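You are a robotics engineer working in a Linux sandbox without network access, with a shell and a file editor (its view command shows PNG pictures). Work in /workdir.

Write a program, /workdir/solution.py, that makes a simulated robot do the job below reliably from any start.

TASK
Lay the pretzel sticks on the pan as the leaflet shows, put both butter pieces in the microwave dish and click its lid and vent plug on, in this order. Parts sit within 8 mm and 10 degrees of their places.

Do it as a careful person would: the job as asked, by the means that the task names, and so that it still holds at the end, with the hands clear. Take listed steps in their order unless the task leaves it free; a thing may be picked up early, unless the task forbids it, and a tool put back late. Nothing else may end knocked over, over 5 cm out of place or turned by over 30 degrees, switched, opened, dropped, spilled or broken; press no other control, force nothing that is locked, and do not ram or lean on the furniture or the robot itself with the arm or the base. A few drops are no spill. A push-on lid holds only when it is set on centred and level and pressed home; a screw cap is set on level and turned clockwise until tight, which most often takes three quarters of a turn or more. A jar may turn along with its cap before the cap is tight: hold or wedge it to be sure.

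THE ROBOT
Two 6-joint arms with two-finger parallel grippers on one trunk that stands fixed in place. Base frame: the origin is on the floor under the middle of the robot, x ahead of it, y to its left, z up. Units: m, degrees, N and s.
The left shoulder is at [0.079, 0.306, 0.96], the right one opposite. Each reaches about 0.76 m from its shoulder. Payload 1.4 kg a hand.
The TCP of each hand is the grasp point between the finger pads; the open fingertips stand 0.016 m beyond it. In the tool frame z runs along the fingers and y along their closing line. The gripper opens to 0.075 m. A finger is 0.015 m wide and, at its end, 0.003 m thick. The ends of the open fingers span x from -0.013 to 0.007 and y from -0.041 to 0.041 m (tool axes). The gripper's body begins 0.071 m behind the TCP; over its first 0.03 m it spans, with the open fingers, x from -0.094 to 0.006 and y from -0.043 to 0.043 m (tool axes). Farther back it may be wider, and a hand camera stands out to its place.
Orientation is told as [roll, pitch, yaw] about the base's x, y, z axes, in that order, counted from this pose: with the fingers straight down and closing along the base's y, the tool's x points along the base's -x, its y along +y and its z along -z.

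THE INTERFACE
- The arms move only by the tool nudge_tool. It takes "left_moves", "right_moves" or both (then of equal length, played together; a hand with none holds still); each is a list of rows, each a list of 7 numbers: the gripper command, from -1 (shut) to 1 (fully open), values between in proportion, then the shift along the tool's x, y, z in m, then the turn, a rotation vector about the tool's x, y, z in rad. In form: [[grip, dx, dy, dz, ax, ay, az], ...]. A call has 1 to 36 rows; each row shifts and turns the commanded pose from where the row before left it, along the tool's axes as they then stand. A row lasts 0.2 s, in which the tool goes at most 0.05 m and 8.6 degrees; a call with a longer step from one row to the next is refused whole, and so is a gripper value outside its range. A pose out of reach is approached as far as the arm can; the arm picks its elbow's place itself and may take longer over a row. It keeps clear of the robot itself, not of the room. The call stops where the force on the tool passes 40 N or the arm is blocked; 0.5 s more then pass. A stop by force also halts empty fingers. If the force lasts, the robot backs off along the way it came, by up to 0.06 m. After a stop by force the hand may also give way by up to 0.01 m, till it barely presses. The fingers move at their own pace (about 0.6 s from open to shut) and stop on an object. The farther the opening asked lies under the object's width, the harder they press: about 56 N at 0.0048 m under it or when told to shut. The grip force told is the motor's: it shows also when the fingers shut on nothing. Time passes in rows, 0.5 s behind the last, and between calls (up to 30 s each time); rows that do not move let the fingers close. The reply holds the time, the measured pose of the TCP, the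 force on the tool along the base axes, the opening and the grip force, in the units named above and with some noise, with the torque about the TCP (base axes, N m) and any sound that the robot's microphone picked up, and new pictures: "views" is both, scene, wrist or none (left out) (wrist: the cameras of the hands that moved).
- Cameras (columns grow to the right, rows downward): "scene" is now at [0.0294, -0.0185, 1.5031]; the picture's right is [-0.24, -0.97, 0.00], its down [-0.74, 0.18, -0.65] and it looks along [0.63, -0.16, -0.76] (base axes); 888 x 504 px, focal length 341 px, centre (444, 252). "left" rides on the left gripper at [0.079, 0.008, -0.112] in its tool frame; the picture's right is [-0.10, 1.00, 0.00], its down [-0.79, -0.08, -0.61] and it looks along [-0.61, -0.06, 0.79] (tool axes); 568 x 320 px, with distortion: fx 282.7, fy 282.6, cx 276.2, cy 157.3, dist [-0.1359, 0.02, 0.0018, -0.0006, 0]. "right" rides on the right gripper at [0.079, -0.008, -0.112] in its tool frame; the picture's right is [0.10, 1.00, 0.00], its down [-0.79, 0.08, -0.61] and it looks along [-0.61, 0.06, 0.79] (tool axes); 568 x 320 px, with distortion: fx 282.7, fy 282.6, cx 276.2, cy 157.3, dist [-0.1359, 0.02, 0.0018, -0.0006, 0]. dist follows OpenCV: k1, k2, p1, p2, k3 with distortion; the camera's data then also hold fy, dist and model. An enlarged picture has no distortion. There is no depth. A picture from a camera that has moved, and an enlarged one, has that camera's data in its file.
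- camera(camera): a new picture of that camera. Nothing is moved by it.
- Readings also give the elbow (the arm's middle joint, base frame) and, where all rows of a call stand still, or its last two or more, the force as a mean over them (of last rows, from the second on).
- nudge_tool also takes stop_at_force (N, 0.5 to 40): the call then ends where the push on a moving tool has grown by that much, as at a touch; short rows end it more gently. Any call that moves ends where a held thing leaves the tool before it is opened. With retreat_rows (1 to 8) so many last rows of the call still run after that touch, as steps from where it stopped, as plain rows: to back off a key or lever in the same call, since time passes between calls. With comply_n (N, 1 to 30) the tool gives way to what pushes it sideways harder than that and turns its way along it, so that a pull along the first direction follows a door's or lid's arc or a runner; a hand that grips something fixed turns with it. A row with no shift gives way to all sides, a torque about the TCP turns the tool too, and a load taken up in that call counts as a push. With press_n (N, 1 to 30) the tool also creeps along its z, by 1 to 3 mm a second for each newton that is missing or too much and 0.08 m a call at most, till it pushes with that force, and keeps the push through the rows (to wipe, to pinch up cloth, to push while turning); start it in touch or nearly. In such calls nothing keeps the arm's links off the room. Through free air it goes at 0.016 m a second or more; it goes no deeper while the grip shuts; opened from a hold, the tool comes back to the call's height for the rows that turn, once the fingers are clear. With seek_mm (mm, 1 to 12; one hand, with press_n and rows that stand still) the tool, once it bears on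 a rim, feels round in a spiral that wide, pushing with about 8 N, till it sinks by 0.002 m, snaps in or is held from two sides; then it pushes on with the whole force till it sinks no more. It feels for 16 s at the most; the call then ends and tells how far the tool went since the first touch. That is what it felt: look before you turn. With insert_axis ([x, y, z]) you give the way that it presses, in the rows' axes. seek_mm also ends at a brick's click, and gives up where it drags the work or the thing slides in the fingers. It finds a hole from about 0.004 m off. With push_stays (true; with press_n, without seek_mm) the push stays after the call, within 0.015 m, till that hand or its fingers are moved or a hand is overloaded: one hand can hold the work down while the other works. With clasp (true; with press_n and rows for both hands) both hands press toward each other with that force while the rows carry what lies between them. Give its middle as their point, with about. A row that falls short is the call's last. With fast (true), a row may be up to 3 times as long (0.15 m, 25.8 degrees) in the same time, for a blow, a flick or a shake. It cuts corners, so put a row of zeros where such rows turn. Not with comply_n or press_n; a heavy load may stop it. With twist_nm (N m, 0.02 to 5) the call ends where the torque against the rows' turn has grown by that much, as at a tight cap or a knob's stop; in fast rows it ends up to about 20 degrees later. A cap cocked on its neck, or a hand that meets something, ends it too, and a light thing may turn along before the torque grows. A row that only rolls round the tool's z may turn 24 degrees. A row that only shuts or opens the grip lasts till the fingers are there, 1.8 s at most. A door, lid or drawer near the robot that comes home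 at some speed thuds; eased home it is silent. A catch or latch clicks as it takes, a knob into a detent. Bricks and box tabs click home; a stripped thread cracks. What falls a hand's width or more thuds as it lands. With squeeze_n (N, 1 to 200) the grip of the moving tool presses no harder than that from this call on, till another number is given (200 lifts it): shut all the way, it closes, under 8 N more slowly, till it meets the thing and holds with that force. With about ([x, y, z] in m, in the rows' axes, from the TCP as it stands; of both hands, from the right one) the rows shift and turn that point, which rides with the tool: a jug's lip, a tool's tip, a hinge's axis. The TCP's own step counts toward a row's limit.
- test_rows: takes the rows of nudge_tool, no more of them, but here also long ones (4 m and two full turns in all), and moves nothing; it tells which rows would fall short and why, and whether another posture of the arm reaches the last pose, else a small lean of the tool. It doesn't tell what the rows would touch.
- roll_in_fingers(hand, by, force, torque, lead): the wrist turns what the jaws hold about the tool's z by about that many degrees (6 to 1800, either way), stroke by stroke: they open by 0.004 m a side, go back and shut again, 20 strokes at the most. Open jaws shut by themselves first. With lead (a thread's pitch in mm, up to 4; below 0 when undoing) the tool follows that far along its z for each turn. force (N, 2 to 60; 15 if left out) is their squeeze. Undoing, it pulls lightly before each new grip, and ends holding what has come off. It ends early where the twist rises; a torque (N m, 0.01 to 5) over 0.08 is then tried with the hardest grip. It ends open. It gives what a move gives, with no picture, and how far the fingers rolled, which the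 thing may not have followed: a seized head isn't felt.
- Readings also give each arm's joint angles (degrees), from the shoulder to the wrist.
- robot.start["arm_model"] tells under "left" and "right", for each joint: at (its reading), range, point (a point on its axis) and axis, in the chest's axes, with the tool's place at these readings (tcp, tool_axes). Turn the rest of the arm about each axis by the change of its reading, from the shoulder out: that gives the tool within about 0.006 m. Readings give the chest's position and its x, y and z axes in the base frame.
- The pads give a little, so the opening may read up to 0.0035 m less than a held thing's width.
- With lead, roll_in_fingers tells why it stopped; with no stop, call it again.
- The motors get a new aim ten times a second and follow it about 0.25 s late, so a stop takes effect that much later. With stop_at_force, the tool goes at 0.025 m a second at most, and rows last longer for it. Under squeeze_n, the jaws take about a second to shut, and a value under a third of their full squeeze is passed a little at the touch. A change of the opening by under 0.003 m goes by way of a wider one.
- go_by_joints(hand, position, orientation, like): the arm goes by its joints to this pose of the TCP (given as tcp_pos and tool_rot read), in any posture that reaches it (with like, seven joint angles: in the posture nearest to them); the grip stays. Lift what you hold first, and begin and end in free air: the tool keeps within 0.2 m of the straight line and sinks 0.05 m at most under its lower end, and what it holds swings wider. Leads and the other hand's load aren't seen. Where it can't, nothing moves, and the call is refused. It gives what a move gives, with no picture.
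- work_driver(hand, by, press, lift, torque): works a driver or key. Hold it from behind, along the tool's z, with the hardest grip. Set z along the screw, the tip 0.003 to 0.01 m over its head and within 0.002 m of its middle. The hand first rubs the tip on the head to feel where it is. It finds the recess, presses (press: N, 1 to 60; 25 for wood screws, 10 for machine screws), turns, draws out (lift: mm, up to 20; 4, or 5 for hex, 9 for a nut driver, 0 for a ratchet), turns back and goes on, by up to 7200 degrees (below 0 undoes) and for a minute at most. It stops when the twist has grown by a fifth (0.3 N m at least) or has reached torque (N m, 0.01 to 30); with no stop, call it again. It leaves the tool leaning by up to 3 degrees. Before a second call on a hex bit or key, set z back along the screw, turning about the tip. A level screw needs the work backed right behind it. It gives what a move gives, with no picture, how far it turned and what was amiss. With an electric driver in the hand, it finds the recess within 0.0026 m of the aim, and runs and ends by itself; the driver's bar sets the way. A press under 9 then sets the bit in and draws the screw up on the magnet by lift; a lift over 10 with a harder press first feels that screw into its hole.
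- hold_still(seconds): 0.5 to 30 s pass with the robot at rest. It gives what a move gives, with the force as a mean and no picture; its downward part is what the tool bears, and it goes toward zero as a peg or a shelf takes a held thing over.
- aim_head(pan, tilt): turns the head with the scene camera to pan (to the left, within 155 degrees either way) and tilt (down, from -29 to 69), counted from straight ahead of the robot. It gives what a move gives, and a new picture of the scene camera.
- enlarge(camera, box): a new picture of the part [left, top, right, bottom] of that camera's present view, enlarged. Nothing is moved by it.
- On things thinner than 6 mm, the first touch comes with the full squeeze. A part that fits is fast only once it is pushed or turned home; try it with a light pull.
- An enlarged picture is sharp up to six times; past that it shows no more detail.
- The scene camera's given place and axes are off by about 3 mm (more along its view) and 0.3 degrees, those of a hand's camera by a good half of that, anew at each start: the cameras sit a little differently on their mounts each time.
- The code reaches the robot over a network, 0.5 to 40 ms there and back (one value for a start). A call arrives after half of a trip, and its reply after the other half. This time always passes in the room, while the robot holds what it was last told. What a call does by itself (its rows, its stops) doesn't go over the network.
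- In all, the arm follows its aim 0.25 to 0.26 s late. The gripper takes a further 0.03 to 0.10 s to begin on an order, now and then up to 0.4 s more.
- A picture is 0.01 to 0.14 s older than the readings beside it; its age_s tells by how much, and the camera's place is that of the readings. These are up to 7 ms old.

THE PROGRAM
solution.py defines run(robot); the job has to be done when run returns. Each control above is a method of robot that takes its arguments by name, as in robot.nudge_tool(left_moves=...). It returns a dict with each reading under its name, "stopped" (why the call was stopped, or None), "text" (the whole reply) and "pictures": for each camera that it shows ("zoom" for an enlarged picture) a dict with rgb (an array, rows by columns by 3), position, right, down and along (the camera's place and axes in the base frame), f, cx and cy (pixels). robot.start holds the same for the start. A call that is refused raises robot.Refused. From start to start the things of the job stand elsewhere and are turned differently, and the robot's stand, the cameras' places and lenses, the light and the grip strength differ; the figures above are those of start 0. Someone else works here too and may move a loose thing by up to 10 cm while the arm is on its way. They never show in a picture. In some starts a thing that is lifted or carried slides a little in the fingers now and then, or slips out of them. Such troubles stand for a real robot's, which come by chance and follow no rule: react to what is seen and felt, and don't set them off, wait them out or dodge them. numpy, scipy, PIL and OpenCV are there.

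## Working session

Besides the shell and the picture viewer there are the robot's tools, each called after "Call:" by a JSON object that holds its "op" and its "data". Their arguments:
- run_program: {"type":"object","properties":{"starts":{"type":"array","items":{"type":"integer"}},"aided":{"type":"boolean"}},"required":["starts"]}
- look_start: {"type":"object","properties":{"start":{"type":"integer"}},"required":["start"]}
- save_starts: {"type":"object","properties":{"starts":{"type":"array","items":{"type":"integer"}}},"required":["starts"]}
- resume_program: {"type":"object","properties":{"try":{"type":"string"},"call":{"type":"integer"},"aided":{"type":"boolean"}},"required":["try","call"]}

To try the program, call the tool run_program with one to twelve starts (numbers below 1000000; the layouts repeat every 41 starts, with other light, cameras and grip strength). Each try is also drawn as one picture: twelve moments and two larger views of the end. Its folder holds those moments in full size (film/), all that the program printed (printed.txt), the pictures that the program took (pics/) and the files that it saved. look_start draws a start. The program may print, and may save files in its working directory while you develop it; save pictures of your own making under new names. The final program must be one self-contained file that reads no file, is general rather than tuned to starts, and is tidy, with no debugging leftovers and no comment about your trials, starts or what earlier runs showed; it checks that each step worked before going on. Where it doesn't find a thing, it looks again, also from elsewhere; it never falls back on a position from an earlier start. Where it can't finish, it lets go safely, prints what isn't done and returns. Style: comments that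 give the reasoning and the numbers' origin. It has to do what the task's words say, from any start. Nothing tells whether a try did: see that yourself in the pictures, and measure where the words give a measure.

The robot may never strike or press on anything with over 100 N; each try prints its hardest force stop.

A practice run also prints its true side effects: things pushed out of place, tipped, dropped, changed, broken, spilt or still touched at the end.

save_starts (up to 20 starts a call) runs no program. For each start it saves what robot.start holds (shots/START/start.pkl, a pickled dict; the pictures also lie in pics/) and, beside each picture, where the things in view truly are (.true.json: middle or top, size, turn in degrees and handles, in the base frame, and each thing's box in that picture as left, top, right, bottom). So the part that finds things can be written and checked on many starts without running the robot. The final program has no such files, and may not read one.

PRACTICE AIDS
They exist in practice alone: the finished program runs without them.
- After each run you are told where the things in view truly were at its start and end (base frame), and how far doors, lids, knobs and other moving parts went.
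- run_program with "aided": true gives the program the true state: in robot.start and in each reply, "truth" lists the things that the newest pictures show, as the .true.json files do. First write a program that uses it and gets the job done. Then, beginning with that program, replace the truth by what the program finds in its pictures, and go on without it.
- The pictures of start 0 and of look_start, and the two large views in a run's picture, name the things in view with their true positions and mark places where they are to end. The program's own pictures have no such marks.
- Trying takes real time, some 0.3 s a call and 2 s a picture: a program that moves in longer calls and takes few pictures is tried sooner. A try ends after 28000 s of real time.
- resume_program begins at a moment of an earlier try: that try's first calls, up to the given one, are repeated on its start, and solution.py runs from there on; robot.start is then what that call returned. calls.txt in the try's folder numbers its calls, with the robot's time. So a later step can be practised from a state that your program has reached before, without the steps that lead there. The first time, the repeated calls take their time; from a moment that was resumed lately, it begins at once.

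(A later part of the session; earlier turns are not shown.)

```bash
cd /workdir; ls; wc -l src/*.py; cat src/70_job.py
```

```text
__pycache__
build.sh
dev
pics
runs
shots
solution.py
src
start0
   138 src/10_geometry.py
   429 src/20_shapes.py
   340 src/30_estimate.py
   299 src/40_arm.py
   267 src/50_survey.py
   347 src/60_plan.py
   400 src/70_job.py
  2220 total
# ---------------------------------------------------------------------------------------------
# The job
# ---------------------------------------------------------------------------------------------

IN_PLACE = (0.0065, 7 * DEG)        # the task's 8 mm and 10 degrees, less the error of measuring
PATIENCE = 12                       # rounds without a step gained, after which the job is given up

# One of `parts` has to go to `spot`, a pose on `anchor`.
Step = collections.namedtuple("Step", "kind parts anchor spot")


def sits(part, anchor, spot):
    return not part.holder and np.all(np.less(part.off(anchor.place @ spot), IN_PLACE))


def clicks_on(part, anchor):
    return anchor is not None and isinstance(part, (Lid, Plug))


class Job:
    def __init__(self, robot):
        self.robot, self.world = robot, World()
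        self.head = Head(robot, self.world)
        self.arms = [Arm(robot, self.world, name) for name in ("left", "right")]
        self.uncalibrated = list(self.arms)
        self.rounds = collections.Counter()     # how many were spent on each step
        self.attempt = None                     # the tool's pose for the grip, shove or landing under way
        self.grips = 0                          # since a part was last set down as planned

    # Looking and travelling

    def travel(self, arm, goal):
        """Up, across and down, each to its end, since at speed the arm would cut the corners."""
        up, across, down = Planner(self.world, arm.held).way(arm, goal)
        arm.follow(arm.route(up, 0.018) + arm.route(across, 0.03 if arm.held else 0.045) + arm.route(down, 0.018))

    def park(self, arm):
        if norm(twist_to(arm.park, arm.pose)[:3]) > 0.04:
            self.travel(arm, arm.park)

    def look(self, arm, *needed, doubtful=None):
        """Learn from all that the hand's camera shows; the needed things must be among it."""
        world, view, last = self.world, arm.look(), doubtful or arm.held
        # Of the plug it isn't known which way up it is until it has been looked at from near.
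        near = [thing for thing in world.things if norm(thing.centre - view.eye) < 0.5 and thing is not last
                and not thing.carrier and (thing in needed or not isinstance(thing, Plug))]
        # A poor fit may mislead, so it is only taken of a thing that can't be done without.
        shown = [thing for thing in sorted(near, key=lambda thing: thing.roughness[1])
                 if world.observe(view, thing, thing.least_quality if thing in needed else 0.3 + 0.65 * thing.least_quality)]
        if last:
            if doubtful or last.lightly_held:
                world.reconsider(view, last, self.head)
            shown += [last] * world.observe(view, last)
        for thing in needed:
            if thing not in shown:
                world.lose(thing)
                raise Setback(f"the {thing.name} is not where it was expected")
        return view

    def search(self, kind):
        """Look for a thing that the head doesn't find with the hands' cameras, all along the table."""
        for arm, stations in zip(self.arms, ((0.15, 0.4), (0.9, 0.65))):
            for station in stations * (not arm.held):
                pose = tool_pose((*(self.world.corner + (0.05, -station)), TABLE + 0.16), -10 * DEG)
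                while arm.spare_reach(pose) < 0.005 and norm(pose[:2, 3] - arm.seat[:2, 3]) > 0.3:
                    pose[:2, 3] -= 0.02 * unit(pose[:2, 3] - arm.seat[:2, 3])
                self.travel(arm, pose)
                if spot_missing(self.world, self.look(arm), kind):
                    return
        self.world.lost = [thing for thing in self.world.lost if not isinstance(thing, kind)]   # doubted finds count again
        raise Setback(f"no {kind.name} is to be seen")

    def calibrate(self, arm):
        """Learn the arm's errors by looking at the pan from postures that differ in every joint."""
        world, pan = self.world, self.world.one(Pan)
        planner, towards = Planner(world), pan.centre - arm.seat[:3, 3]
        azimuth = math.atan2(towards[1], towards[0])
        fingers = Fingers(np.eye(4))
        fingers.holder = arm
        world.enter(fingers, spread(0.2, 0.1))
        for number, (pitch, yaw, roll, height) in enumerate(((12, 0, 0, 0.13), (15, 40, 12, 0.11), (28, 5, -15, 0.08),
                                                             (12, -40, -8, 0.15), (-10, -10, 12, 0.11))):
            pose = tool_pose((0, 0, TABLE + height), pitch * DEG, azimuth / 2 + yaw * DEG, roll * DEG)
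            pose[:2, 3] = (pan.centre + 0.07 * pose[:3, 0])[:2]
            for _ in range(15):     # draw back towards the shoulder until it is easy to reach
                if arm.spare_reach(pose) > 0.01 and planner.clearance(arm, pose) > 0.025:
                    break
                pose[:2, 3] -= 0.02 * unit(towards[:2])
            else:
                continue
            self.travel(arm, pose)
            if number == 0:
                view = arm.look()
                pixels = view.project(apply(pan.pose, sole(0.14, 0.08, 0.01)))[None]
                chroma = tones(view.sample(view.rgb, pixels)[view.sample(view.free, pixels) > 0.5])[:, 1:]
                arm.cast = np.quantile(chroma, 0.35, axis=0)
            world.observe(self.look(arm), fingers)
        world.forget(fingers)
        self.uncalibrated.remove(arm)
        self.park(arm)

    # Taking and leaving

    def close_in(self, arm, part, goal):
        """From the viewpoint down to the goal, which is a function of the estimates."""
        hover = Planner(self.world).hover(arm, goal())
        arm.move(backed(goal(), hover), 0.02)
        self.look(arm, part)
        arm.settle(backed(goal(), hover - 0.003), 0.0015, 3)
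        arm.move(goal(), 0.008)
        arm.settle(goal(), 0.0015, 2)
        if arm.miss(goal()) > 0.004 or arm.caught(goal()):
            raise Setback(f"the fingers didn't get down beside the {part.name}")

    def back_out(self, arm):
        arm.move(backed(arm.pose, Planner(self.world).hover(arm, arm.pose)))

    def take(self, plan):
        """Pick the part up, unless from near it turns out to be in its place already."""
        world, arm, part = self.world, plan.arm, plan.part
        planned = Planner(world, part).berth(arm, part.place, plan.grasp, True)
        self.attempt, arm.opening = planned.at(part.place), FULL_GAP
        self.travel(arm, Planner(world).viewpoint(arm, self.attempt))
        self.look(arm, part, doubtful=part)
        if plan.anchor and not clicks_on(part, plan.anchor) and sits(part, plan.anchor, plan.spot):
            return
        berth = Planner(world, part, steady=True).berth(arm, part.place, plan.grasp, True)
        if not berth or berth.cost > planned.cost + 5:
            self.attempt = None
            raise Setback(f"from near, the grip planned for the {part.name} looks poor")
        arm.opening = berth.opening
        self.close_in(arm, part, lambda: berth.at(part.place))
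        opening, squeeze = part.grip(self.grips)
        arm.grip(opening, 2, squeeze_n=squeeze)     # a light grip takes up to 2 s to come to rest
        self.grips += 1
        if not arm.holds(part):
            arm.grip(berth.opening)
            self.back_out(arm)
            world.lose(part)
            raise Setback(f"the fingers missed the {part.name}")
        # The pads square and centre the part; along them it stays where it was.
        ideal = inv(plan.grasp)
        off = twist_to(inv(arm.pose) @ part.place @ berth.turn, ideal)
        part.pose, part.holder, arm.held = twisted(ideal, off * (1, 0, 1, 0, 1, 0)), arm, part
        world.enter(part, spread((1, 0.5, 0.7), 1))
        self.back_out(arm)
        self.look(arm, doubtful=part)       # if it has swung in the fingers, the way must allow for that

    def shove(self, plan):
        arm, part = plan.arm, plan.part
        self.attempt, arm.opening = part.place @ plan.grasp, FULL_GAP
        over = frame((part.centre - self.attempt[:3, 3]) * (0.7, 0.7, 0)) @ self.attempt
        before = part.place
        self.travel(arm, Planner(self.world).viewpoint(arm, over if arm.spare_reach(over) > 0.003 else self.attempt))
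        self.look(arm, part, doubtful=part)
        if part.off(before)[0] > 0.006:
            self.attempt = None
            raise Setback(f"from near, the {part.name} lies otherwise than planned for")
        arm.opening = plan.opening
        self.close_in(arm, part, lambda: part.place @ plan.grasp)
        # In short legs, so as to stop before the push grows if the part jams.
        start, legs = part.place @ plan.grasp, math.ceil(norm(plan.shift) / 0.012)
        for leg in range(1, legs + 1):
            goal = frame(plan.shift * leg / legs) @ start
            arm.move(goal, 0.006)
            if arm.miss(goal) > 0.007:
                break
        part.pose = frame((arm.pose - start)[:3, 3] * (1, 1, 0) - 0.005 * unit(plan.shift)) @ part.pose
        self.world.enter(part, spread((5, 5, 1), (2, 2, 6)))
        self.world.mishaps.append(start)        # if it has to be shoved again, then in another way
        back = frame(-0.005 * unit(plan.shift)) @ arm.pose
        arm.follow(arm.route([arm.pose, back, backed(back, 0.045)], 0.012))
        self.look(arm, part)

    def let_go(self, arm):
        part = arm.held
        part.pose, part.holder, arm.held = part.place, None, None
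        self.world.enter(part, spread(3, 3))
        arm.grip(part.width + 0.005)

    def set_down(self, arm, poses):
        """Lower the held part through these poses.  Tells whether it got to the end."""
        aim = raised(poses[-1], -arm.held.sink)
        arm.follow(arm.route([arm.pose, *poses, aim], 0.005), push=0)
        arm.settle(aim, 0.0012, 2, push=0)
        return arm.miss(poses[-1]) < 0.005 and not arm.caught(poses[-1])

    def press_home(self, arm, goal):
        """Set the held part on and bear down, harder and harder.  Tells whether it snapped in."""
        arm.snaps = 0
        arm.move(goal, 0.005, push=0)
        shares = np.array([0.2, 0.5, 0.85, 1.1, 1.4, 1.65, 1.9])
        for push in np.unique(np.minimum(shares * arm.held.catch, arm.strength())):
            # If it stays high, it sits on an edge, and more force would only shoot the dish away.
            if arm.snaps or arm.force[2] > 32 or (push > 0.6 * arm.held.catch and arm.caught(goal)):
                break
            arm.follow([goal], push=push)
        arm.follow([goal], push=0)
        return arm.snaps > 0

    def leave(self, plan):
        """Carry the held part to its spot, set it down or click it on, and check that it is there."""
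        world, arm, part = self.world, plan.arm, plan.part
        clicks, anchors = clicks_on(part, plan.anchor), [plan.anchor] * bool(plan.anchor)

        def place():
            return plan.anchor.place @ plan.spot if plan.anchor else plan.spot

        def descent(nudge=(0, 0), steady=True):
            """The tool's poses from the part's first touch on, and the part's pose in the hand at the end.

            A part that has swung is set on its lower end and laid down round that.
            """
            aim = place() @ flat(*np.multiply(nudge, math.copysign(MM, plan.spot[0, 3])), 0)
            berth = Planner(world, part, steady).landing(aim)
            if not berth:
                raise Setback(f"there is no room for the fingers at the {part.name}'s place")
            goal, level = berth.at(aim), inv(berth.grasp)
            angle = twist_to(level, part.pose)[4]
            end = min(((s * part.face[0], 0, -part.foot) for s in (-1, 1)), key=lambda end: apply(goal @ part.pose, end)[2])
            return [goal @ frame(apply(level, end) - apply(part.swung(share * angle), end))
                    for share in np.linspace(1, 0, 1 + round(abs(angle) / (4 * DEG)))[::-1]], level

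        def over(height):
            return raised(poses[-1], poses[0][2, 3] - poses[-1][2, 3] + height)

        poses, _ = descent(steady=False)
        self.attempt = poses[-1]
        self.travel(arm, Planner(world, part).viewpoint(arm, over(0), part.hang - over(0)[2, 3] + poses[-1][2, 3]))
        self.look(arm, *anchors)
        poses, _ = descent((-2 * isinstance(part, Butter), 0))  # the butter passes the rim with room to spare
        above = over(min(0.06, arm.pose[2, 3] - poses[0][2, 3]))
        if Planner(world, part).clearance(arm, above) > 0.004:
            arm.settle(above, 0.004, 2)
        arm.move(over(0.016))
        clicks = clicks and arm.strength() > part.catch         # else it is only set on, for a better grip
        for nudge in part.nudges:
            self.look(arm, *anchors)
            poses, level = descent(nudge)
            arm.settle(over(0.013), 0.001, 4)
            if self.press_home(arm, poses[-1]) if clicks else self.set_down(arm, poses):
                break
            arm.move(over(0.018))
        else:
            raise Setback(f"the {part.name} doesn't go home")
        part.pose, self.grips = level, 0
        self.let_go(arm)
        lean = turn(np.cross(part.pose[:3, 2], place()[:3, 2]))     # once let go, it settles as its place lies
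        part.pose = frame((*part.centre[:2], place()[2, 3]), lean @ part.pose[:3, :3])
        arm.move(backed(arm.pose, 0.04))
        self.look(arm, *[part] * (not clicks))
        if clicks and arm.snaps > 0 and sits(part, plan.anchor, plan.spot):
            world.fasten(part)

    def check_grips(self):
        """Find out what the fingers hold: a part may have slipped out, or stuck where it should have been left."""
        reply = self.robot.hold_still(seconds=0.5)
        for arm in self.arms:
            arm.read(reply)
            if arm.held and not arm.holds(arm.held):
                self.world.lose(arm.held)
                arm.held = None
            if not arm.held and arm.opening <= Stick.pinch:
                arm.grip(arm.gap + 0.01)

    def rise(self, arm):
        """After a setback the hand may be anywhere among the things.  The safe way out is straight up."""
        planner, pose = Planner(self.world, arm.held), arm.pose
        least = min(planner.clearance(arm, pose), 0.008) - 0.003
        while pose[2, 3] < TABLE + 0.09 and planner.clearance(arm, backed(pose, 0.01)) > least:
            pose = backed(pose, 0.01)
        if pose is not arm.pose:
            arm.move(pose)

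    def clear_view(self):
        """Get the arms out of the head's view.  A held part stays low over a free spot, in case it slips."""
        for arm in self.arms:
            self.rise(arm)
            if not arm.held:
                self.park(arm)
                continue
            planner = Planner(self.world, arm.held)
            plan = planner.aside(self.arms, arm.held.centre)
            if plan:
                self.travel(arm, planner.viewpoint(arm, planner.landing(plan.spot).at(plan.spot), max(arm.held.hang, 0.06)))

    # The steps

    def next_step(self):
        """The first step that is not done, or None."""
        world = self.world
        for kind, base in ((SaltedStick, Pan), (RyeStick, Pan), (WholeButter, Dish), (HalfButter, Dish),
                           (Lid, Dish), (Plug, ClosedDish)):
            if kind not in world.kinds:
                continue
            if not world.all(base):
                return Step(base, [], None, None)
            anchor, parts = world.one(base), world.all(kind)
            # From the right, so that sticks from the board aren't carried over those already laid.
            spots = sorted(kind.spots, key=lambda spot: (anchor.pose @ spot)[1, 3])
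            placed = [part for part in parts if not clicks_on(part, anchor) and any(sits(part, anchor, spot) for spot in spots)]
            for spot in spots:
                if not any(sits(part, anchor, spot) for part in placed):
                    return Step(kind, [part for part in parts if part not in placed], anchor, spot)
        return None

    def plan(self, step):
        """The next transfer or shove towards that step, or None."""
        world, place = self.world, step.anchor.place @ step.spot
        room = moved_balls(place, part_balls(step.kind))
        blockers = [part for part in world.all(Part) if not part.holder
                    and min((box.distance(room[:, :3]) - room[:, 3]).min() for box in part.boxes()) < -0.003]
        for arm in self.arms:
            if arm.held:
                planner = Planner(world, arm.held)
                berth = arm.held in step.parts and not blockers and planner.landing(place)
                if berth and berth.cost < RISKY:
                    return Plan(0, arm.held, arm, berth.grasp, step.anchor, step.spot)
                return planner.aside(self.arms, place[:3, 3])
        if len(blockers) > 1 or (blockers and blockers[0] not in step.parts):
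            planner = Planner(world, max(blockers, key=lambda part: part.centre[2]))
            return planner.aside(self.arms, place[:3, 3]) or planner.shove(self.arms)
        planners = [Planner(world, part) for part in blockers or step.parts]
        plan = cheapest(planner.direct(self.arms, planner.part.place, step.anchor, step.spot) for planner in planners)
        for planner in planners:
            if not plan or plan.cost > RISKY:
                plan = cheapest([plan, planner.relay(self.arms, step.anchor, step.spot)])
        if plan and plan.cost < RISKY:
            return plan
        return cheapest(planner.shove(self.arms) for planner in planners if not plan or planner.part is plan.part) or plan

    def advance(self):
        """Do one thing towards the first step that is not done.  Tells whether to go on."""
        if self.uncalibrated:
            survey(self.world, self.head)
        while self.uncalibrated and self.world.all(Pan):
            self.calibrate(self.uncalibrated[0])
        self.check_grips()
        self.clear_view()
        survey(self.world, self.head)
        step = self.next_step()
        if not step:
            return False
        self.rounds[step.kind, str(step.spot)] += 1
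        if self.rounds[step.kind, str(step.spot)] > PATIENCE:
            return False
        if not step.parts:
            self.search(step.kind)
            return True
        plan = self.plan(step)
        if not plan:
            raise Setback(f"no way is found to put a {step.kind.name} in its place")
        if isinstance(plan, Shove):
            self.shove(plan)
        elif not plan.part.holder:
            self.take(plan)
        if plan.part.holder:
            self.leave(plan)
        # Behind the dish's walls, butter is hard to measure; what the hand has just seen from above stands.
        if isinstance(plan.part, Butter) and plan.part in step.parts and sits(plan.part, step.anchor, step.spot):
            plan.part.carrier = step.anchor
        return True

    def wind_up(self):
        """Put down what the hands still hold, and take them away."""
        self.check_grips()
        for arm in self.arms:
            self.rise(arm)
            plan = arm.held and Planner(self.world, arm.held).aside(self.arms, arm.held.centre)
            if plan:
                self.leave(plan)
            elif arm.held:
                self.let_go(arm)
            self.park(arm)

    def do(self):
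        for arm in self.arms:
            arm.move(arm.park, 0.045)
        self.head.aim(0, 58)
        for _ in range(5 * PATIENCE):
            try:
                self.attempt = None
                if not self.advance():
                    break
            except (Setback, self.robot.Refused) as setback:
                print("Setback:", setback)
                if self.attempt is not None:
                    self.world.mishaps.append(self.attempt)
        for _ in range(3):
            try:
                self.wind_up()
                break
            except (Setback, self.robot.Refused) as setback:
                print("Setback:", setback)
        step = self.next_step()
        print(f"Not done: the {step.kind.name}, and all that comes after it." if step else "All done.")


def run(robot):
    Job(robot).do()
```

```bash
cd /workdir; cat src/40_arm.py; cat dev/hooks.py; cat dev/x2.py; cat dev/exp.py
```

```text
# ---------------------------------------------------------------------------------------------
# The arms
# ---------------------------------------------------------------------------------------------

FINGERS_DOWN = np.diag([-1.0, 1.0, -1.0])
FULL_GAP = 0.075

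# robot.start["arm_model"], turned to the posture SQUARE (upper arm upright, forearm level,
# fingers down) and told from the first joint's axis at shoulder height.
SQUARE = np.array([0, 0, 90, 90, 90, 0]) * DEG
PIVOTS = np.array([(0, 0, 0), (0.02, 0, 0), (0.02, 0, 0.264), (0.265, 0, 0.324), (0.265, 0, 0.25), (0.265, 0, 0.25)])
SQUARE_TOOL = frame((0.221, 0, 0.0837), FINGERS_DOWN)
WRIST = apply(inv(SQUARE_TOOL), PIVOTS[4])              # where the last two axes meet, tool frame
UPPER_ARM, FOREARM, WRIST_DROP = norm(np.diff(PIVOTS[1:5], axis=0), axis=1)
ELBOW_STRAIGHT = math.atan2(0.06, 0.245)                # the forearm is cranked
JOINT_RANGE = np.array([(-148, 173), (-88, 118), (2, 175), (-88, 88), (2, 178), (-118, 118)]) * DEG

STIFFNESS = np.array([80, 80, 80, 10, 10, 10])          # N m per rad that a joint trails its command
FRICTION_LAG = np.array([0.18, 0.72, 0.3, 0.2, 0.22, 0.27]) * DEG   # how far it trails in free air
BRAKING = np.array([1.5, 1.5, 3, 6, 6, 6]) * DEG        # how much it may slow from row to row without swinging on

# The errors of an arm that are estimated, and their spread before anything is seen: 2 to 6
# degrees in all, mostly in the wrist.
OFFSET, PLAY, SAG, LOCAL, BASE, MOUNT = (slice(6 * k, 6 * k + 6) for k in range(6))
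LOCAL_SPREAD = np.array([0.08, 0.1, 0.1, 0.15, 0.15, 0.15]) * DEG
ARM_SPREAD = np.r_[np.array([0.5, 1.0, 1.2, 2.5, 2.0, 2.0]) * DEG,      # the joints' zeros
                   np.array([0.05, 0.03, 0.03, 0.05, 0.06, 0.06]) * DEG,    # play, taken up by moving
                   np.array([0, 0.3, 0.3, 0.15, 0.1, 0]) * DEG,         # give under the hand's weight
                   LOCAL_SPREAD,                                        # the rest, valid near one posture
                   spread(8, 0.7),                                      # the arm's seat on the trunk
                   spread(1.8, 0.18)]                                   # the camera's seat on the hand
USUAL_PLAY = np.array([-0.13, -0.02, 0, -0.03, -0.07, 0]) * DEG


def tool_pose(position, pitch=0.0, yaw=0.0, roll=0.0):
    """A pose of the tool; with pitch above zero the fingers point away from the camera's side."""
    return frame(position, turn((0, 0, yaw)) @ turn((0, -pitch, 0)) @ turn((roll, 0, 0)) @ FINGERS_DOWN)


def tool_angles(pose):
    """(pitch, yaw, roll) as tool_pose takes them."""
    m = pose[:3, :3] @ FINGERS_DOWN
    return np.array([math.asin(np.clip(m[2, 0], -1, 1)), math.atan2(m[1, 0], m[0, 0]), math.atan2(m[2, 1], m[2, 2])])


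def between(start, goal, share):
    """A pose on the way.  Blending the angles keeps the yaw from swinging through the wrist's stop."""
    a, b = tool_angles(start), tool_angles(goal)
    return tool_pose(start[:3, 3] + share * (goal[:3, 3] - start[:3, 3]), *(a + share * (b - a)))


def braked(path):
    """The rows along a path of joint angles, without its start, and with more of them where it has to slow down."""
    rows = [path[-1]]
    for joints in path[-2::-1]:
        while (parts := math.ceil(np.max(np.abs(joints - rows[-1]) / BRAKING) / len(rows))) > 1:
            rows.append(rows[-1] + (joints - rows[-1]) / parts)
        rows.append(joints)
    return rows[-2::-1]


class Arm:
    """One arm with its camera.  `pose` is the tool's estimated true pose; all goals are true poses."""
    roughness = (0.15, 0.15, 0.05)

    def __init__(self, robot, world, name):
        self.robot, self.world, self.name = robot, world, name
        side = self.side = 1 if name == "left" else -1
        self.seat = frame((0.06, 0.3 * side, robot.start["chest position"][2]))
        self.axes = np.array([(0, 0, -side), (0, 1, 0), (0, 1, 0), (0, 1, 0), (side, 0, 0), (0, 0, side)], float)
        self.errors, self.cast = np.zeros(len(ARM_SPREAD)), np.zeros(2)
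        self.errors[PLAY] = USUAL_PLAY
        world.enter(self, ARM_SPREAD)
        self.play = np.zeros(6)                 # -1 to 1: which way each joint has last moved
        self.lag = np.array([-FRICTION_LAG, FRICTION_LAG])      # going down, going up; adapts
        self.joints, self.held, self.opening, self.snaps = None, None, FULL_GAP, 0
        self.command = None                     # the pose that the motors aim at, as far as it is known
        self.read(robot.start)
        self.mount = inv(self.reading) @ given_pose(robot.start["pictures"][name])
        # Beside the table's front, where the arm hides nothing of it from the head.
        self.park = tool_pose((0.2, 0.5 * side, 0.98), 10 * DEG, 25 * DEG * side)

    # Kinematics

    def chain(self, joints, seat):
        """Points on the joints' axes, the axes, and the tool's pose."""
        pose, points, axes = seat, [], []
        for pivot, axis, angle in zip(PIVOTS, self.axes, joints - SQUARE):
            points.append(apply(pose, pivot))
            axes.append(pose[:3, :3] @ axis)
            rotation = turn(axis * angle)
            pose = pose @ frame(pivot - rotation @ pivot, rotation)
        return np.array(points), np.array(axes), pose @ SQUARE_TOOL

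    @staticmethod
    def jacobian(points, axes, tool):
        return np.vstack([np.cross(axes, tool[:3, 3] - points).T, axes.T])

    def posture(self, pose):
        """The true joint angles for a pose, elbow up, or None if it is out of reach."""
        local = self.unseat @ pose
        x, y, z = apply(local, WRIST)
        azimuth = math.atan2(y, x)
        m = turn((0, 0, -azimuth)) @ local[:3, :3] @ FINGERS_DOWN
        nod, swing, spin = math.atan2(m[0, 2], m[2, 2]), math.asin(-m[1, 2]), math.atan2(m[1, 0], m[1, 1])
        out = math.hypot(x, y) + WRIST_DROP * math.sin(nod) - PIVOTS[1, 0]
        high = z + WRIST_DROP * math.cos(nod)
        cosine = (out ** 2 + high ** 2 - UPPER_ARM ** 2 - FOREARM ** 2) / (2 * UPPER_ARM * FOREARM)
        if abs(cosine) > math.cos(5 * DEG):
            return None
        bend = math.acos(cosine)
        shoulder = math.atan2(out, high) - math.atan2(FOREARM * math.sin(bend), UPPER_ARM + FOREARM * cosine)
        elbow = bend + ELBOW_STRAIGHT
        return np.array([-self.side * azimuth, shoulder, elbow, nod - shoulder - elbow + math.pi,
                         math.pi / 2 + self.side * swing, self.side * spin])

    def solve(self, pose, margin=1.5 * DEG):
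        """The joint readings at which the tool truly has this pose, or None."""
        posture = self.posture(pose)
        if posture is None:
            return None
        joints = posture - self.bias
        inside = np.all((joints > JOINT_RANGE[:, 0] + margin) & (joints < JOINT_RANGE[:, 1] - margin))
        return joints if inside else None

    def spare_reach(self, pose):
        """How much farther the arm could stretch at this pose; 0 if a joint would be near its stop."""
        joints = self.solve(pose, 4 * DEG)
        if joints is None:
            return 0.0
        return (UPPER_ARM + FOREARM) * (1 - math.cos((joints[2] + self.bias[2] - ELBOW_STRAIGHT) / 2))

    # The estimate of the true pose

    def read(self, reply):
        """Take in a reply.  Joint angles come in steps of 0.1 degree; the finer TCP refines them."""
        roll, pitch, yaw = np.array(reply[self.name + "_tool_rot"]) * DEG
        self.reading = tool_pose(reply[self.name + "_tcp_pos"], -pitch, yaw, roll)
        self.reply, self.gap, self.squeeze = reply, reply[self.name + "_finger_gap"], reply[self.name + "_gripper_force"]
        self.force = np.array(reply[self.name + "_contact_force"])
        joints = np.delete(reply[self.name + "_joint angles"], 2) * DEG     # the third is a dummy
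        points, axes, tool = self.chain(joints, self.seat)
        deviations = spread(0.15, 0.06)
        slope = self.jacobian(points, axes, tool) / deviations[:, None]
        joints += np.linalg.solve(slope.T @ slope + np.eye(6) / (0.04 * DEG) ** 2,
                                  slope.T @ (twist_to(self.reading, tool) / deviations))
        if self.joints is not None:
            keep = math.exp(-norm(joints - self.joints) / (25 * DEG))
            self.errors[LOCAL] *= keep
            self.world.fade(self.world.slots[self][LOCAL], keep, LOCAL_SPREAD)
        self.joints = joints
        self.correct(0)

    def correct(self, change):
        errors = self.errors = self.errors + change
        seat = twisted(self.seat, errors[BASE])
        points, axes, tool = self.chain(self.joints + errors[OFFSET], seat)
        # The hand's weight bends the long links in step with its lever, and tips the light wrist
        # joints to one end of their play.
        arms = np.cross(axes, apply(tool, (-0.035, 0, -0.135)) - points) @ -UP
        self.load = np.r_[arms[:3] / 0.5, np.tanh(arms[3:] / 0.004)]
        self.bias = errors[OFFSET] + errors[PLAY] * self.play + errors[SAG] * self.load + errors[LOCAL]
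        points, axes, self.pose = self.chain(self.joints + self.bias, seat)
        self.slope, self.unseat = self.jacobian(points, axes, self.pose), inv(seat)

    def effect_on_tool(self, point):
        """How the errors move a point that rides with the tool."""
        slope = lever(point - self.pose[:3, 3]) @ self.slope
        return np.hstack([slope, slope * self.play, slope * self.load, slope,
                          lever(point - self.seat[:3, 3]), np.zeros((6, 6))])

    def effect_on_view(self, view, point):
        effect = self.effect_on_tool(point)
        effect[:, MOUNT] = lever(point - view.eye) @ axes_of(self.pose)
        return effect

    # The camera

    def eye(self, given):
        return self.pose @ twisted(self.mount, self.errors[MOUNT])

    def blinds(self):
        """Corners of the convex pieces of the gripper that stand in the camera's view."""
        pieces = [[(x, y, -0.056) for x in (-0.09, -0.03, 0.012) for y in (-0.06, 0, 0.06)]]
        for s, k in itertools.product((-1, 1), range(len(FINGER) - 1)):
            pieces.append([(x, s * (self.gap / 2 + y), z) for z, slant, thickness in FINGER[k:k + 2]
                           for x in (slant, FINGER_BACK) for y in (0, thickness)])
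        pieces.append([(0.012, y, z) for y in (-0.07, 0, 0.07) for z in (-0.06, -0.1)])
        return [apply(self.pose, piece) for piece in pieces]

    def look(self):
        return View(self.robot.camera(camera=self.name)["pictures"][self.name], self)

    # Moving

    def synchronise(self):
        """Rows count from the command, which is never told.  A move to where the arm is makes it known."""
        position, orientation, like = (self.reply[self.name + key] for key in ("_tcp_pos", "_tool_rot", "_joint angles"))
        self.command = self.reading
        with contextlib.suppress(self.robot.Refused):       # then it is still near the reading
            self.read(self.robot.go_by_joints(hand=self.name, position=position, orientation=orientation, like=like))

    def send(self, steps, **options):
        """Play these shifts and turns of the command, one a row."""
        rows = [[float(value) for value in (2 * self.opening / FULL_GAP - 1, *step)] for step in steps]
        for first in range(0, len(rows), 36):
            reply = self.robot.nudge_tool(**{self.name + "_moves": rows[first:first + 36]}, **options)
            self.read(reply)
            self.snaps += reply["text"].count("snap") - reply["text"].count("pop")
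            if reply["stopped"] or "out of reach" in reply["text"]:
                self.command = None
                raise Setback(f"the {self.name} arm {reply['stopped'] or 'fell short'}")

    def aim(self, commands):
        """Play commanded poses (as the motors read them), a row each unless that is too long a step."""
        steps, last, self.command = [], self.command, None
        for command in commands:
            twist = twist_to(command, last)
            for parts in range(1 + int(max(norm(twist[:3]) / 0.049, norm(twist[3:]) / (8.5 * DEG))), 0, -1):
                steps.append(np.round(twist_to(inv(last) @ command, np.eye(4)) / parts, 4))     # as the robot does
                last = last @ frame(steps[-1][:3], turn(steps[-1][3:]))
        self.send(steps)
        self.command = last

    def follow(self, poses, push=None):
        """Go through true poses, a row each.  With `push` it ends in touch, bearing down with that force.

        Friction makes each joint trail its command by a nearly constant angle, so the command
        leads by that much in the way that the joint is going.  The lead is learnt in free air.
        """
        if self.command is None:
            self.synchronise()
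        if self.solve(poses[-1]) is None:
            raise Setback(f"the {self.name} arm can't reach that far")
        commands, last, before = [], self.joints, self.joints
        path = braked([before] + [joints for joints in map(self.solve, poses) if joints is not None])
        lift = self.slope[2] / STIFFNESS            # the lead that makes the tool pull up with 1 N
        weight = self.held.weight if self.held else 0
        way, run = np.zeros(6), np.zeros(6)
        for number, joints in enumerate(path, 1):
            step = joints - last
            run = np.where(step * run < -1e-9, step, run + step)    # travel since the last reversal
            way = np.where(np.abs(run) > 0.06 * DEG, np.sign(run), 0)
            lead = np.where(way > 0, self.lag[1], np.where(way < 0, self.lag[0], self.lag.mean(0)))
            lead += lift * (weight - (push or 0) * number / len(path))
            commands.append(self.chain(joints + lead, self.seat)[2])
            last = joints
        self.aim(commands + commands[-1:])
        if push is None:
            for row, sign in enumerate((-1, 1)):
                learnt = self.lag[row] + 0.5 * (last - self.joints) * (way == sign)
                self.lag[row] = np.clip(learnt, sign * FRICTION_LAG - 0.7 * DEG, sign * FRICTION_LAG + 0.7 * DEG)
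        moved = np.where(np.abs(run) > 0.6 * DEG, run, self.joints - before)
        self.play = np.clip(self.play + moved / (0.15 * DEG), -1, 1)
        self.correct(0)
        if self.held and not self.holds(self.held):
            raise Setback(f"the {self.held.name} has left the fingers")

    def strength(self):
        """How hard it can bear down here.  It counts as blocked once its command leads by 0.13 m or 0.2 rad."""
        lead = self.slope @ (self.slope[2] / STIFFNESS)
        return min(0.12 / norm(lead[:3]), 0.18 / np.abs(self.slope[2] / STIFFNESS)[3:].max())

    @staticmethod
    def route(corners, step):
        """Straight legs through these poses, at most `step` a row (turns count at 0.3 m of lever), easing in and out."""
        lengths = [max(norm(b[:3, 3] - a[:3, 3]), 0.3 * norm(tool_angles(b) - tool_angles(a)), 1e-9)
                   for a, b in zip(corners, corners[1:])]
        shares = np.linspace(0, 1, 1 + math.ceil(1.35 * sum(lengths) / step))[1:]
        eased = (0.3 * shares + 0.7 * shares ** 2 * (3 - 2 * shares)) * sum(lengths)
        legs = np.minimum(np.interp(eased, np.cumsum([0] + lengths), range(len(corners))), len(lengths) - 1e-9)
        return [between(corners[int(leg)], corners[int(leg) + 1], leg % 1) for leg in legs]

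    def move(self, goal, step=0.012, **options):
        self.follow(self.route([self.pose, goal], step), **options)

    def miss(self, goal):
        """How far the tool is off: sideways, or half as much as in height, or 1 mm a degree."""
        off = twist_to(goal, self.pose)
        return max(norm(off[:2]), abs(off[2]) / 1.5, norm(off[3:]) / DEG * MM)

    def caught(self, goal):
        """Whether it bears on something over the goal.  With one end on the dish's divider, butter stays 4 mm high."""
        return self.pose[2, 3] > goal[2, 3] + 0.0027 and self.force[2] > 3

    def settle(self, goal, tolerance, tries, **options):
        """The joints stick and slip in steps worth about 1 mm, so aim again until it is near enough."""
        for _ in range(tries):
            if self.miss(goal) < tolerance:
                break
            self.move(goal, 0.006, **options)

    def grip(self, opening, seconds=0.4, **options):
        self.opening = opening
        self.send(np.zeros((round(seconds / 0.2), 6)), **options)

    def holds(self, part):
        """Whether something of about the part's width keeps the fingers from the opening asked."""
        return 0.6 * part.width < self.gap < 1.15 * part.width and self.gap + self.squeeze * DOUGH_GIVE > self.opening + 0.002
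# ---- dev hooks ----
import pickle, time, traceback
np.set_printoptions(precision=1, suppress=True, linewidth=220)
LOG = open('log.txt', 'w'); REC = []; VIEWS = []; T0 = time.time()
def note(*a): print(*a, file=LOG, flush=True)
def mmdeg(t): return np.round(t / spread(1, 1), 1)
def ps(p): return '(%.3f %.3f %.3f y%.0f t%.0f)' % (*p[:3, 3], yaw_of(p) / DEG, tilt_of(p) / DEG)
def ts(p): return '(%.3f %.3f %.3f p%.0f y%.0f r%.0f)' % (*p[:3, 3], *tool_angles(p) / DEG)
class Spy:
    def __init__(s, r): s.r = r; s.start = r.start; s.Refused = r.Refused; s.n = 0
    def __getattr__(s, name):
        def call(**k):
            rep = getattr(s.r, name)(**k); s.n += 1
            REC.append((s.n, name, k, {a: b for a, b in rep.items() if a != 'pictures'}))
            extra = [l for l in rep['text'].split('\n') if l and not l.startswith(('stops so', 'clock', 'left', 'right', 'chest', 'head'))]
            if name == 'nudge_tool' and (extra or rep['stopped']): note('   !!', s.n, rep['stopped'], extra)
            return rep
        return call
def overlay(view, things, scale):
    im = cv2.resize(np.clip(view.rgb, 0, 255).astype(np.uint8)[:, :, ::-1], None, fx=scale, fy=scale, interpolation=cv2.INTER_CUBIC)
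    view.refresh()
    for t in things:
        e = t.edges(apply(inv(t.place), view.eye))
        for u, v in (view.project(apply(t.place, e[:, :3])) + .5) * scale - .5:
            if abs(u) < 5000 and abs(v) < 5000: cv2.circle(im, (int(round(u)), int(round(v))), 1 if scale > 1 else 0, (0, 0, 255) if t in getattr(view, 'ok', things) else (255, 255, 0), -1)
    return im
def wrap(cls, name):
    def deco(f):
        old = getattr(cls, name)
        setattr(cls, name, lambda *a, **k: f(old, *a, **k))
    return deco
LAST = {}
@wrap(Fit, '__init__')
def _(old, s, *a, **k): old(s, *a, **k); LAST['fit'] = s
@wrap(World, 'loosen')
def _(old, s, *a, **k): old(s, *a, **k); LAST['loose'] = '~'
@wrap(World, 'observe')
def _(old, s, view, thing, *a, **k):
    LAST['loose'] = ''; ok = old(s, view, thing, *a, **k); f = LAST['fit']
    view.ok = getattr(view, 'ok', []) + [thing] * bool(ok)
    if f.seen >= 20:
        LAST.setdefault('obs', []).append('%s%s%s %d/%.2f/%.1f' % ('' if ok else 'x', LAST['loose'], ''.join(c for c in type(thing).__name__ if c.isupper()) if sum(c.isupper() for c in type(thing).__name__) > 1 else type(thing).__name__, f.seen, f.quality, norm(f.twist[:3]) * 1e3))
    return ok
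@wrap(Job, 'look')
def _(old, s, arm, *need, **k):
    LAST['obs'] = []; p0 = arm.pose.copy(); LAST['views'] = []
    try: return old(s, arm, *need, **k)
    finally:
        note('   look', s.robot.n, 'd', mmdeg(twist_to(arm.pose, p0)), '|', ', '.join(LAST['obs']), '| held %s' % mmdeg(twist_to(arm.held.pose, LAST.get('held0', arm.held.pose))) if arm.held else '')
        for n, v in LAST['views']:
            cv2.imwrite('v%03d.jpg' % n, overlay(v, s.world.things, 1.6 if v.rgb.shape[1] < 600 else 1.01), [cv2.IMWRITE_JPEG_QUALITY, 85])
            VIEWS.append(dict(n=n, arm=arm.name, eye=v.pose, tool=arm.pose, gap=arm.gap, cast=arm.cast, things=[(type(t).__name__, t.place, t.holder is not None) for t in s.world.things]))
for nm in ('look',):
    @wrap(Arm, nm)
    def _(old, s, *a, **k):
        v = old(s, *a, **k); LAST.setdefault('views', []).append((s.robot.n, v)); return v
@wrap(Arm, 'follow')
def _(old, s, poses, *a, **k):
    try: return old(s, poses, *a, **k)
    finally: note('  ', s.name[0], s.robot.n, 'n%d' % len(poses), ts(poses[-1]), 'miss', mmdeg(twist_to(s.pose, poses[-1])), 'F', s.force, 'gap %.1f' % (s.gap * 1e3), k or '')
@wrap(Arm, 'grip')
def _(old, s, *a, **k):
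    try: return old(s, *a, **k)
    finally: note('   grip', s.robot.n, a, k, 'gap %.1f' % (s.gap * 1e3), REC[-1][3].get(s.name + '_gripper_force'))
@wrap(Job, 'take')
def _(old, s, p):
    note('TAKE', s.robot.n, p.part.name, ps(p.part.place), p.arm.name, 'cost %.1f' % p.cost, 'grasp', ts(p.grasp), 'to', p.anchor and p.anchor.name, ps(p.spot), 't=%.0f' % (time.time() - T0))
    r = old(s, p); LAST['held0'] = p.part.pose.copy(); return r
@wrap(Job, 'shove')
def _(old, s, p):
    note('SHOVE', s.robot.n, p.part.name, ps(p.part.place), p.arm.name, 'cost %.1f' % p.cost, ts(p.part.place @ p.grasp), 'by', p.shift * 1e3); return old(s, p)
@wrap(Job, 'leave')
def _(old, s, p):
    note('LEAVE', s.robot.n, p.part.name, p.anchor and p.anchor.name, ps(p.spot), 'pivot %.0f' % (p.part.pivot * 1e3)); old(s, p)
    note('   left at', mmdeg(twist_to(p.part.place, p.anchor.place @ p.spot if p.anchor else p.spot))[:3])
@wrap(Planner, 'landing')
def _(old, s, *a, **k):
    b = old(s, *a, **k)
    if b and s.steady: note('   berth c%.1f lean %.0f lift %.1f swing %.0f' % (b.cost, tilt_of(b.turn) / DEG, b.lift * 1e3, twist_to(inv(b.grasp), s.part.pose)[4] / DEG))
    return b
@wrap(Job, 'calibrate')
def _(old, s, arm):
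    old(s, arm); e = arm.errors
    note('CAL', arm.name, 'off', e[OFFSET] / DEG, 'play', e[PLAY] / DEG * 10, 'sag', e[SAG] / DEG, 'base', mmdeg(e[BASE]), 'mount', mmdeg(e[MOUNT]), 'cast', arm.cast * 100, 'head', mmdeg(s.head.error))
@wrap(Setback, '__init__')
def _(old, s, *a): old(s, *a); note('SETBACK', *a)
@wrap(Chart, '__init__')
def _(old, s, *a): old(s, *a); LAST['chart'] = s
@wrap(Chart, 'find')
def _(old, s, *a):
    r = old(s, *a)
    for score, t in r: t.score = [score]
    return r
@wrap(World, 'reconsider')
def _(old, s, view, part, *a):
    p = part.pose; old(s, view, part, *a)
    if part.pose is not p: note('SOUND', part.name, ps(p), '->', ps(part.pose))
_survey = survey
def survey(world, head):
    before = list(world.things); _survey(world, head)
    note('SURVEY', head.robot.n, len(world.things), '; '.join('%s %s s%.2f' % (t.name, ps(t.pose), getattr(t, 'score', [0])[0]) for t in world.things if t not in before))
    cv2.imwrite('s%03d.jpg' % head.robot.n, np.hstack([overlay(v, world.things, 1) for v in LAST['chart'].views if v.__dict__.pop('ok', 1) is not None]))
def truth_report(robot):
    """aided only: true offsets of the parts from their places"""
    T = {}
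    for n, name, k, rep in REC[::-1]:
        if name == 'enlarge' and k['camera'] == 'scene' and 'truth' in rep:
            for t in rep['truth']: T[t['name'], tuple(t['centre'])] = t
        elif T: break
    T = list(T.values()); out = []
    P = lambda t: flat(*t['centre'], t['yaw'] * DEG)
    for anchor, names in (('fluted pan', ('pretzel',)), ('microwave dish', ('butter stick', 'lid', 'vent plug'))):
        for a in [t for t in T if t['name'] == anchor]:
            for t in T:
                if any(n in t['name'] for n in names):
                    L = inv(P(a)) @ P(t)
                    out.append('%s[%.0f %.0f %.0f y%.0f t%d]' % (t['name'][:2], *L[:3, 3] * 1e3, (yaw_of(L) / DEG + 45) % 90 - 45, t['tilt']))
    if out: note('TRUTH', *out)
def run(robot):
    robot = Spy(robot)
    try: Job(robot).do()
    except Exception: note(traceback.format_exc()); print('CRASH')
    truth_report(robot); note('END calls', robot.n, 't=%.0f' % (time.time() - T0), 'cpu %.0f' % time.process_time())
    pickle.dump((REC, VIEWS), open('rec.pkl', 'wb'))
REG = [(2, 21), (2, 22), (3, 22), (4.5, 22.5)]
def attempt(s, f):
    try: f(); st = 0
    except Setback: st = 1
    return round(s.gap * 1e3, 1), s.squeeze, st
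@wrap(Arm, 'grip')
def _(old, s, opening, *a, **k):
    if 'squeeze_n' not in k: return old(s, opening, *a, **k)
    RNG = LAST['rng']; top = s.opening * 1e3; out = []; home = s.pose
    q, o = REG[(LAST['i'] + LAST['k']) % len(REG)]; bad = 0
    piv = lambda a: home @ frame(PAD, turn((0, a * DEG, 0))) @ frame(-np.array(PAD))
    sign = 1 if tool_angles(piv(5))[0] > tool_angles(home)[0] else -1
    if tool_angles(home)[0] > 22 * DEG: sign = -sign
    for n in range(18):
        if time.time() - T0 > 1900: break
        start = float(RNG.uniform(32, max(top, 33))); attempt(s, lambda: old(s, start * MM, 0.2))
        if s.command is None: attempt(s, lambda: s.move(home))
        seq = [attempt(s, lambda: old(s, o * MM, 1.8, squeeze_n=q))]
        seq += [attempt(s, lambda: s.follow([raised(home, .007), raised(home, .014), raised(home, .007), home] + [piv(sign * a) for a in (4, 8, 12, 16, 10, 4, 0)], push=0))]
        out.append((round(start, 1), True, seq))
        bad = (bad + 1) * (seq[0][0] + seq[0][1] / 1.35 < 23.5)
        if bad > 2: break
    note('EXP', (q, o, LAST['name'], out))
    old(s, top * MM); s.move(backed(s.pose, 0.04))
    raise Setback('exp')
@wrap(Job, 'do')
def _(old, s):
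    for arm in s.arms: arm.move(arm.park, 0.045)
    s.head.aim(0, 58); survey(s.world, s.head)
    LAST['rng'] = np.random.default_rng(int(s.world.one(Pan).centre[1] * 1e6) % 100000); LAST['k'] = LAST['rng'].integers(4)
    arm = s.arms[0]; s.calibrate(arm)
    for LAST['i'], p in enumerate(s.world.all(Stick)):
        LAST['name'] = p.name[:2]
        try: s.take(Planner(s.world, p).direct([arm], p.place, None, p.place, RISKY))
        except Exception as e: note(e)
import sys,glob,collections,numpy as np
E=[]
for f in sorted(glob.glob(f'runs/{sys.argv[1]}*/log.txt')):
    s=int(f.split('start')[1].split('/')[0])
    for l in open(f):
        if l.startswith('EXP'): E.append((s,)+eval(l[4:]))
by=collections.defaultdict(list)
for s,q,o,name,out in E: by[q,o].append((s,name,np.array([[st,*seq[-1]] for st,_,seq in out])))
for k in sorted(by):
    v=by[k]; o=[]
    for s,name,A in v:
        w=A[:,1]+A[:,2]/1.35
        if A[:,3].any() or np.median(w[-3:])<24.8: o.append('%d%s n%d stops%d w%.1f'%(s,name,len(A),A[:,3].sum(),np.median(w[-3:])))
    print(k,'grips',sum(len(x[2]) for x in v),'|',' | '.join(o))
```

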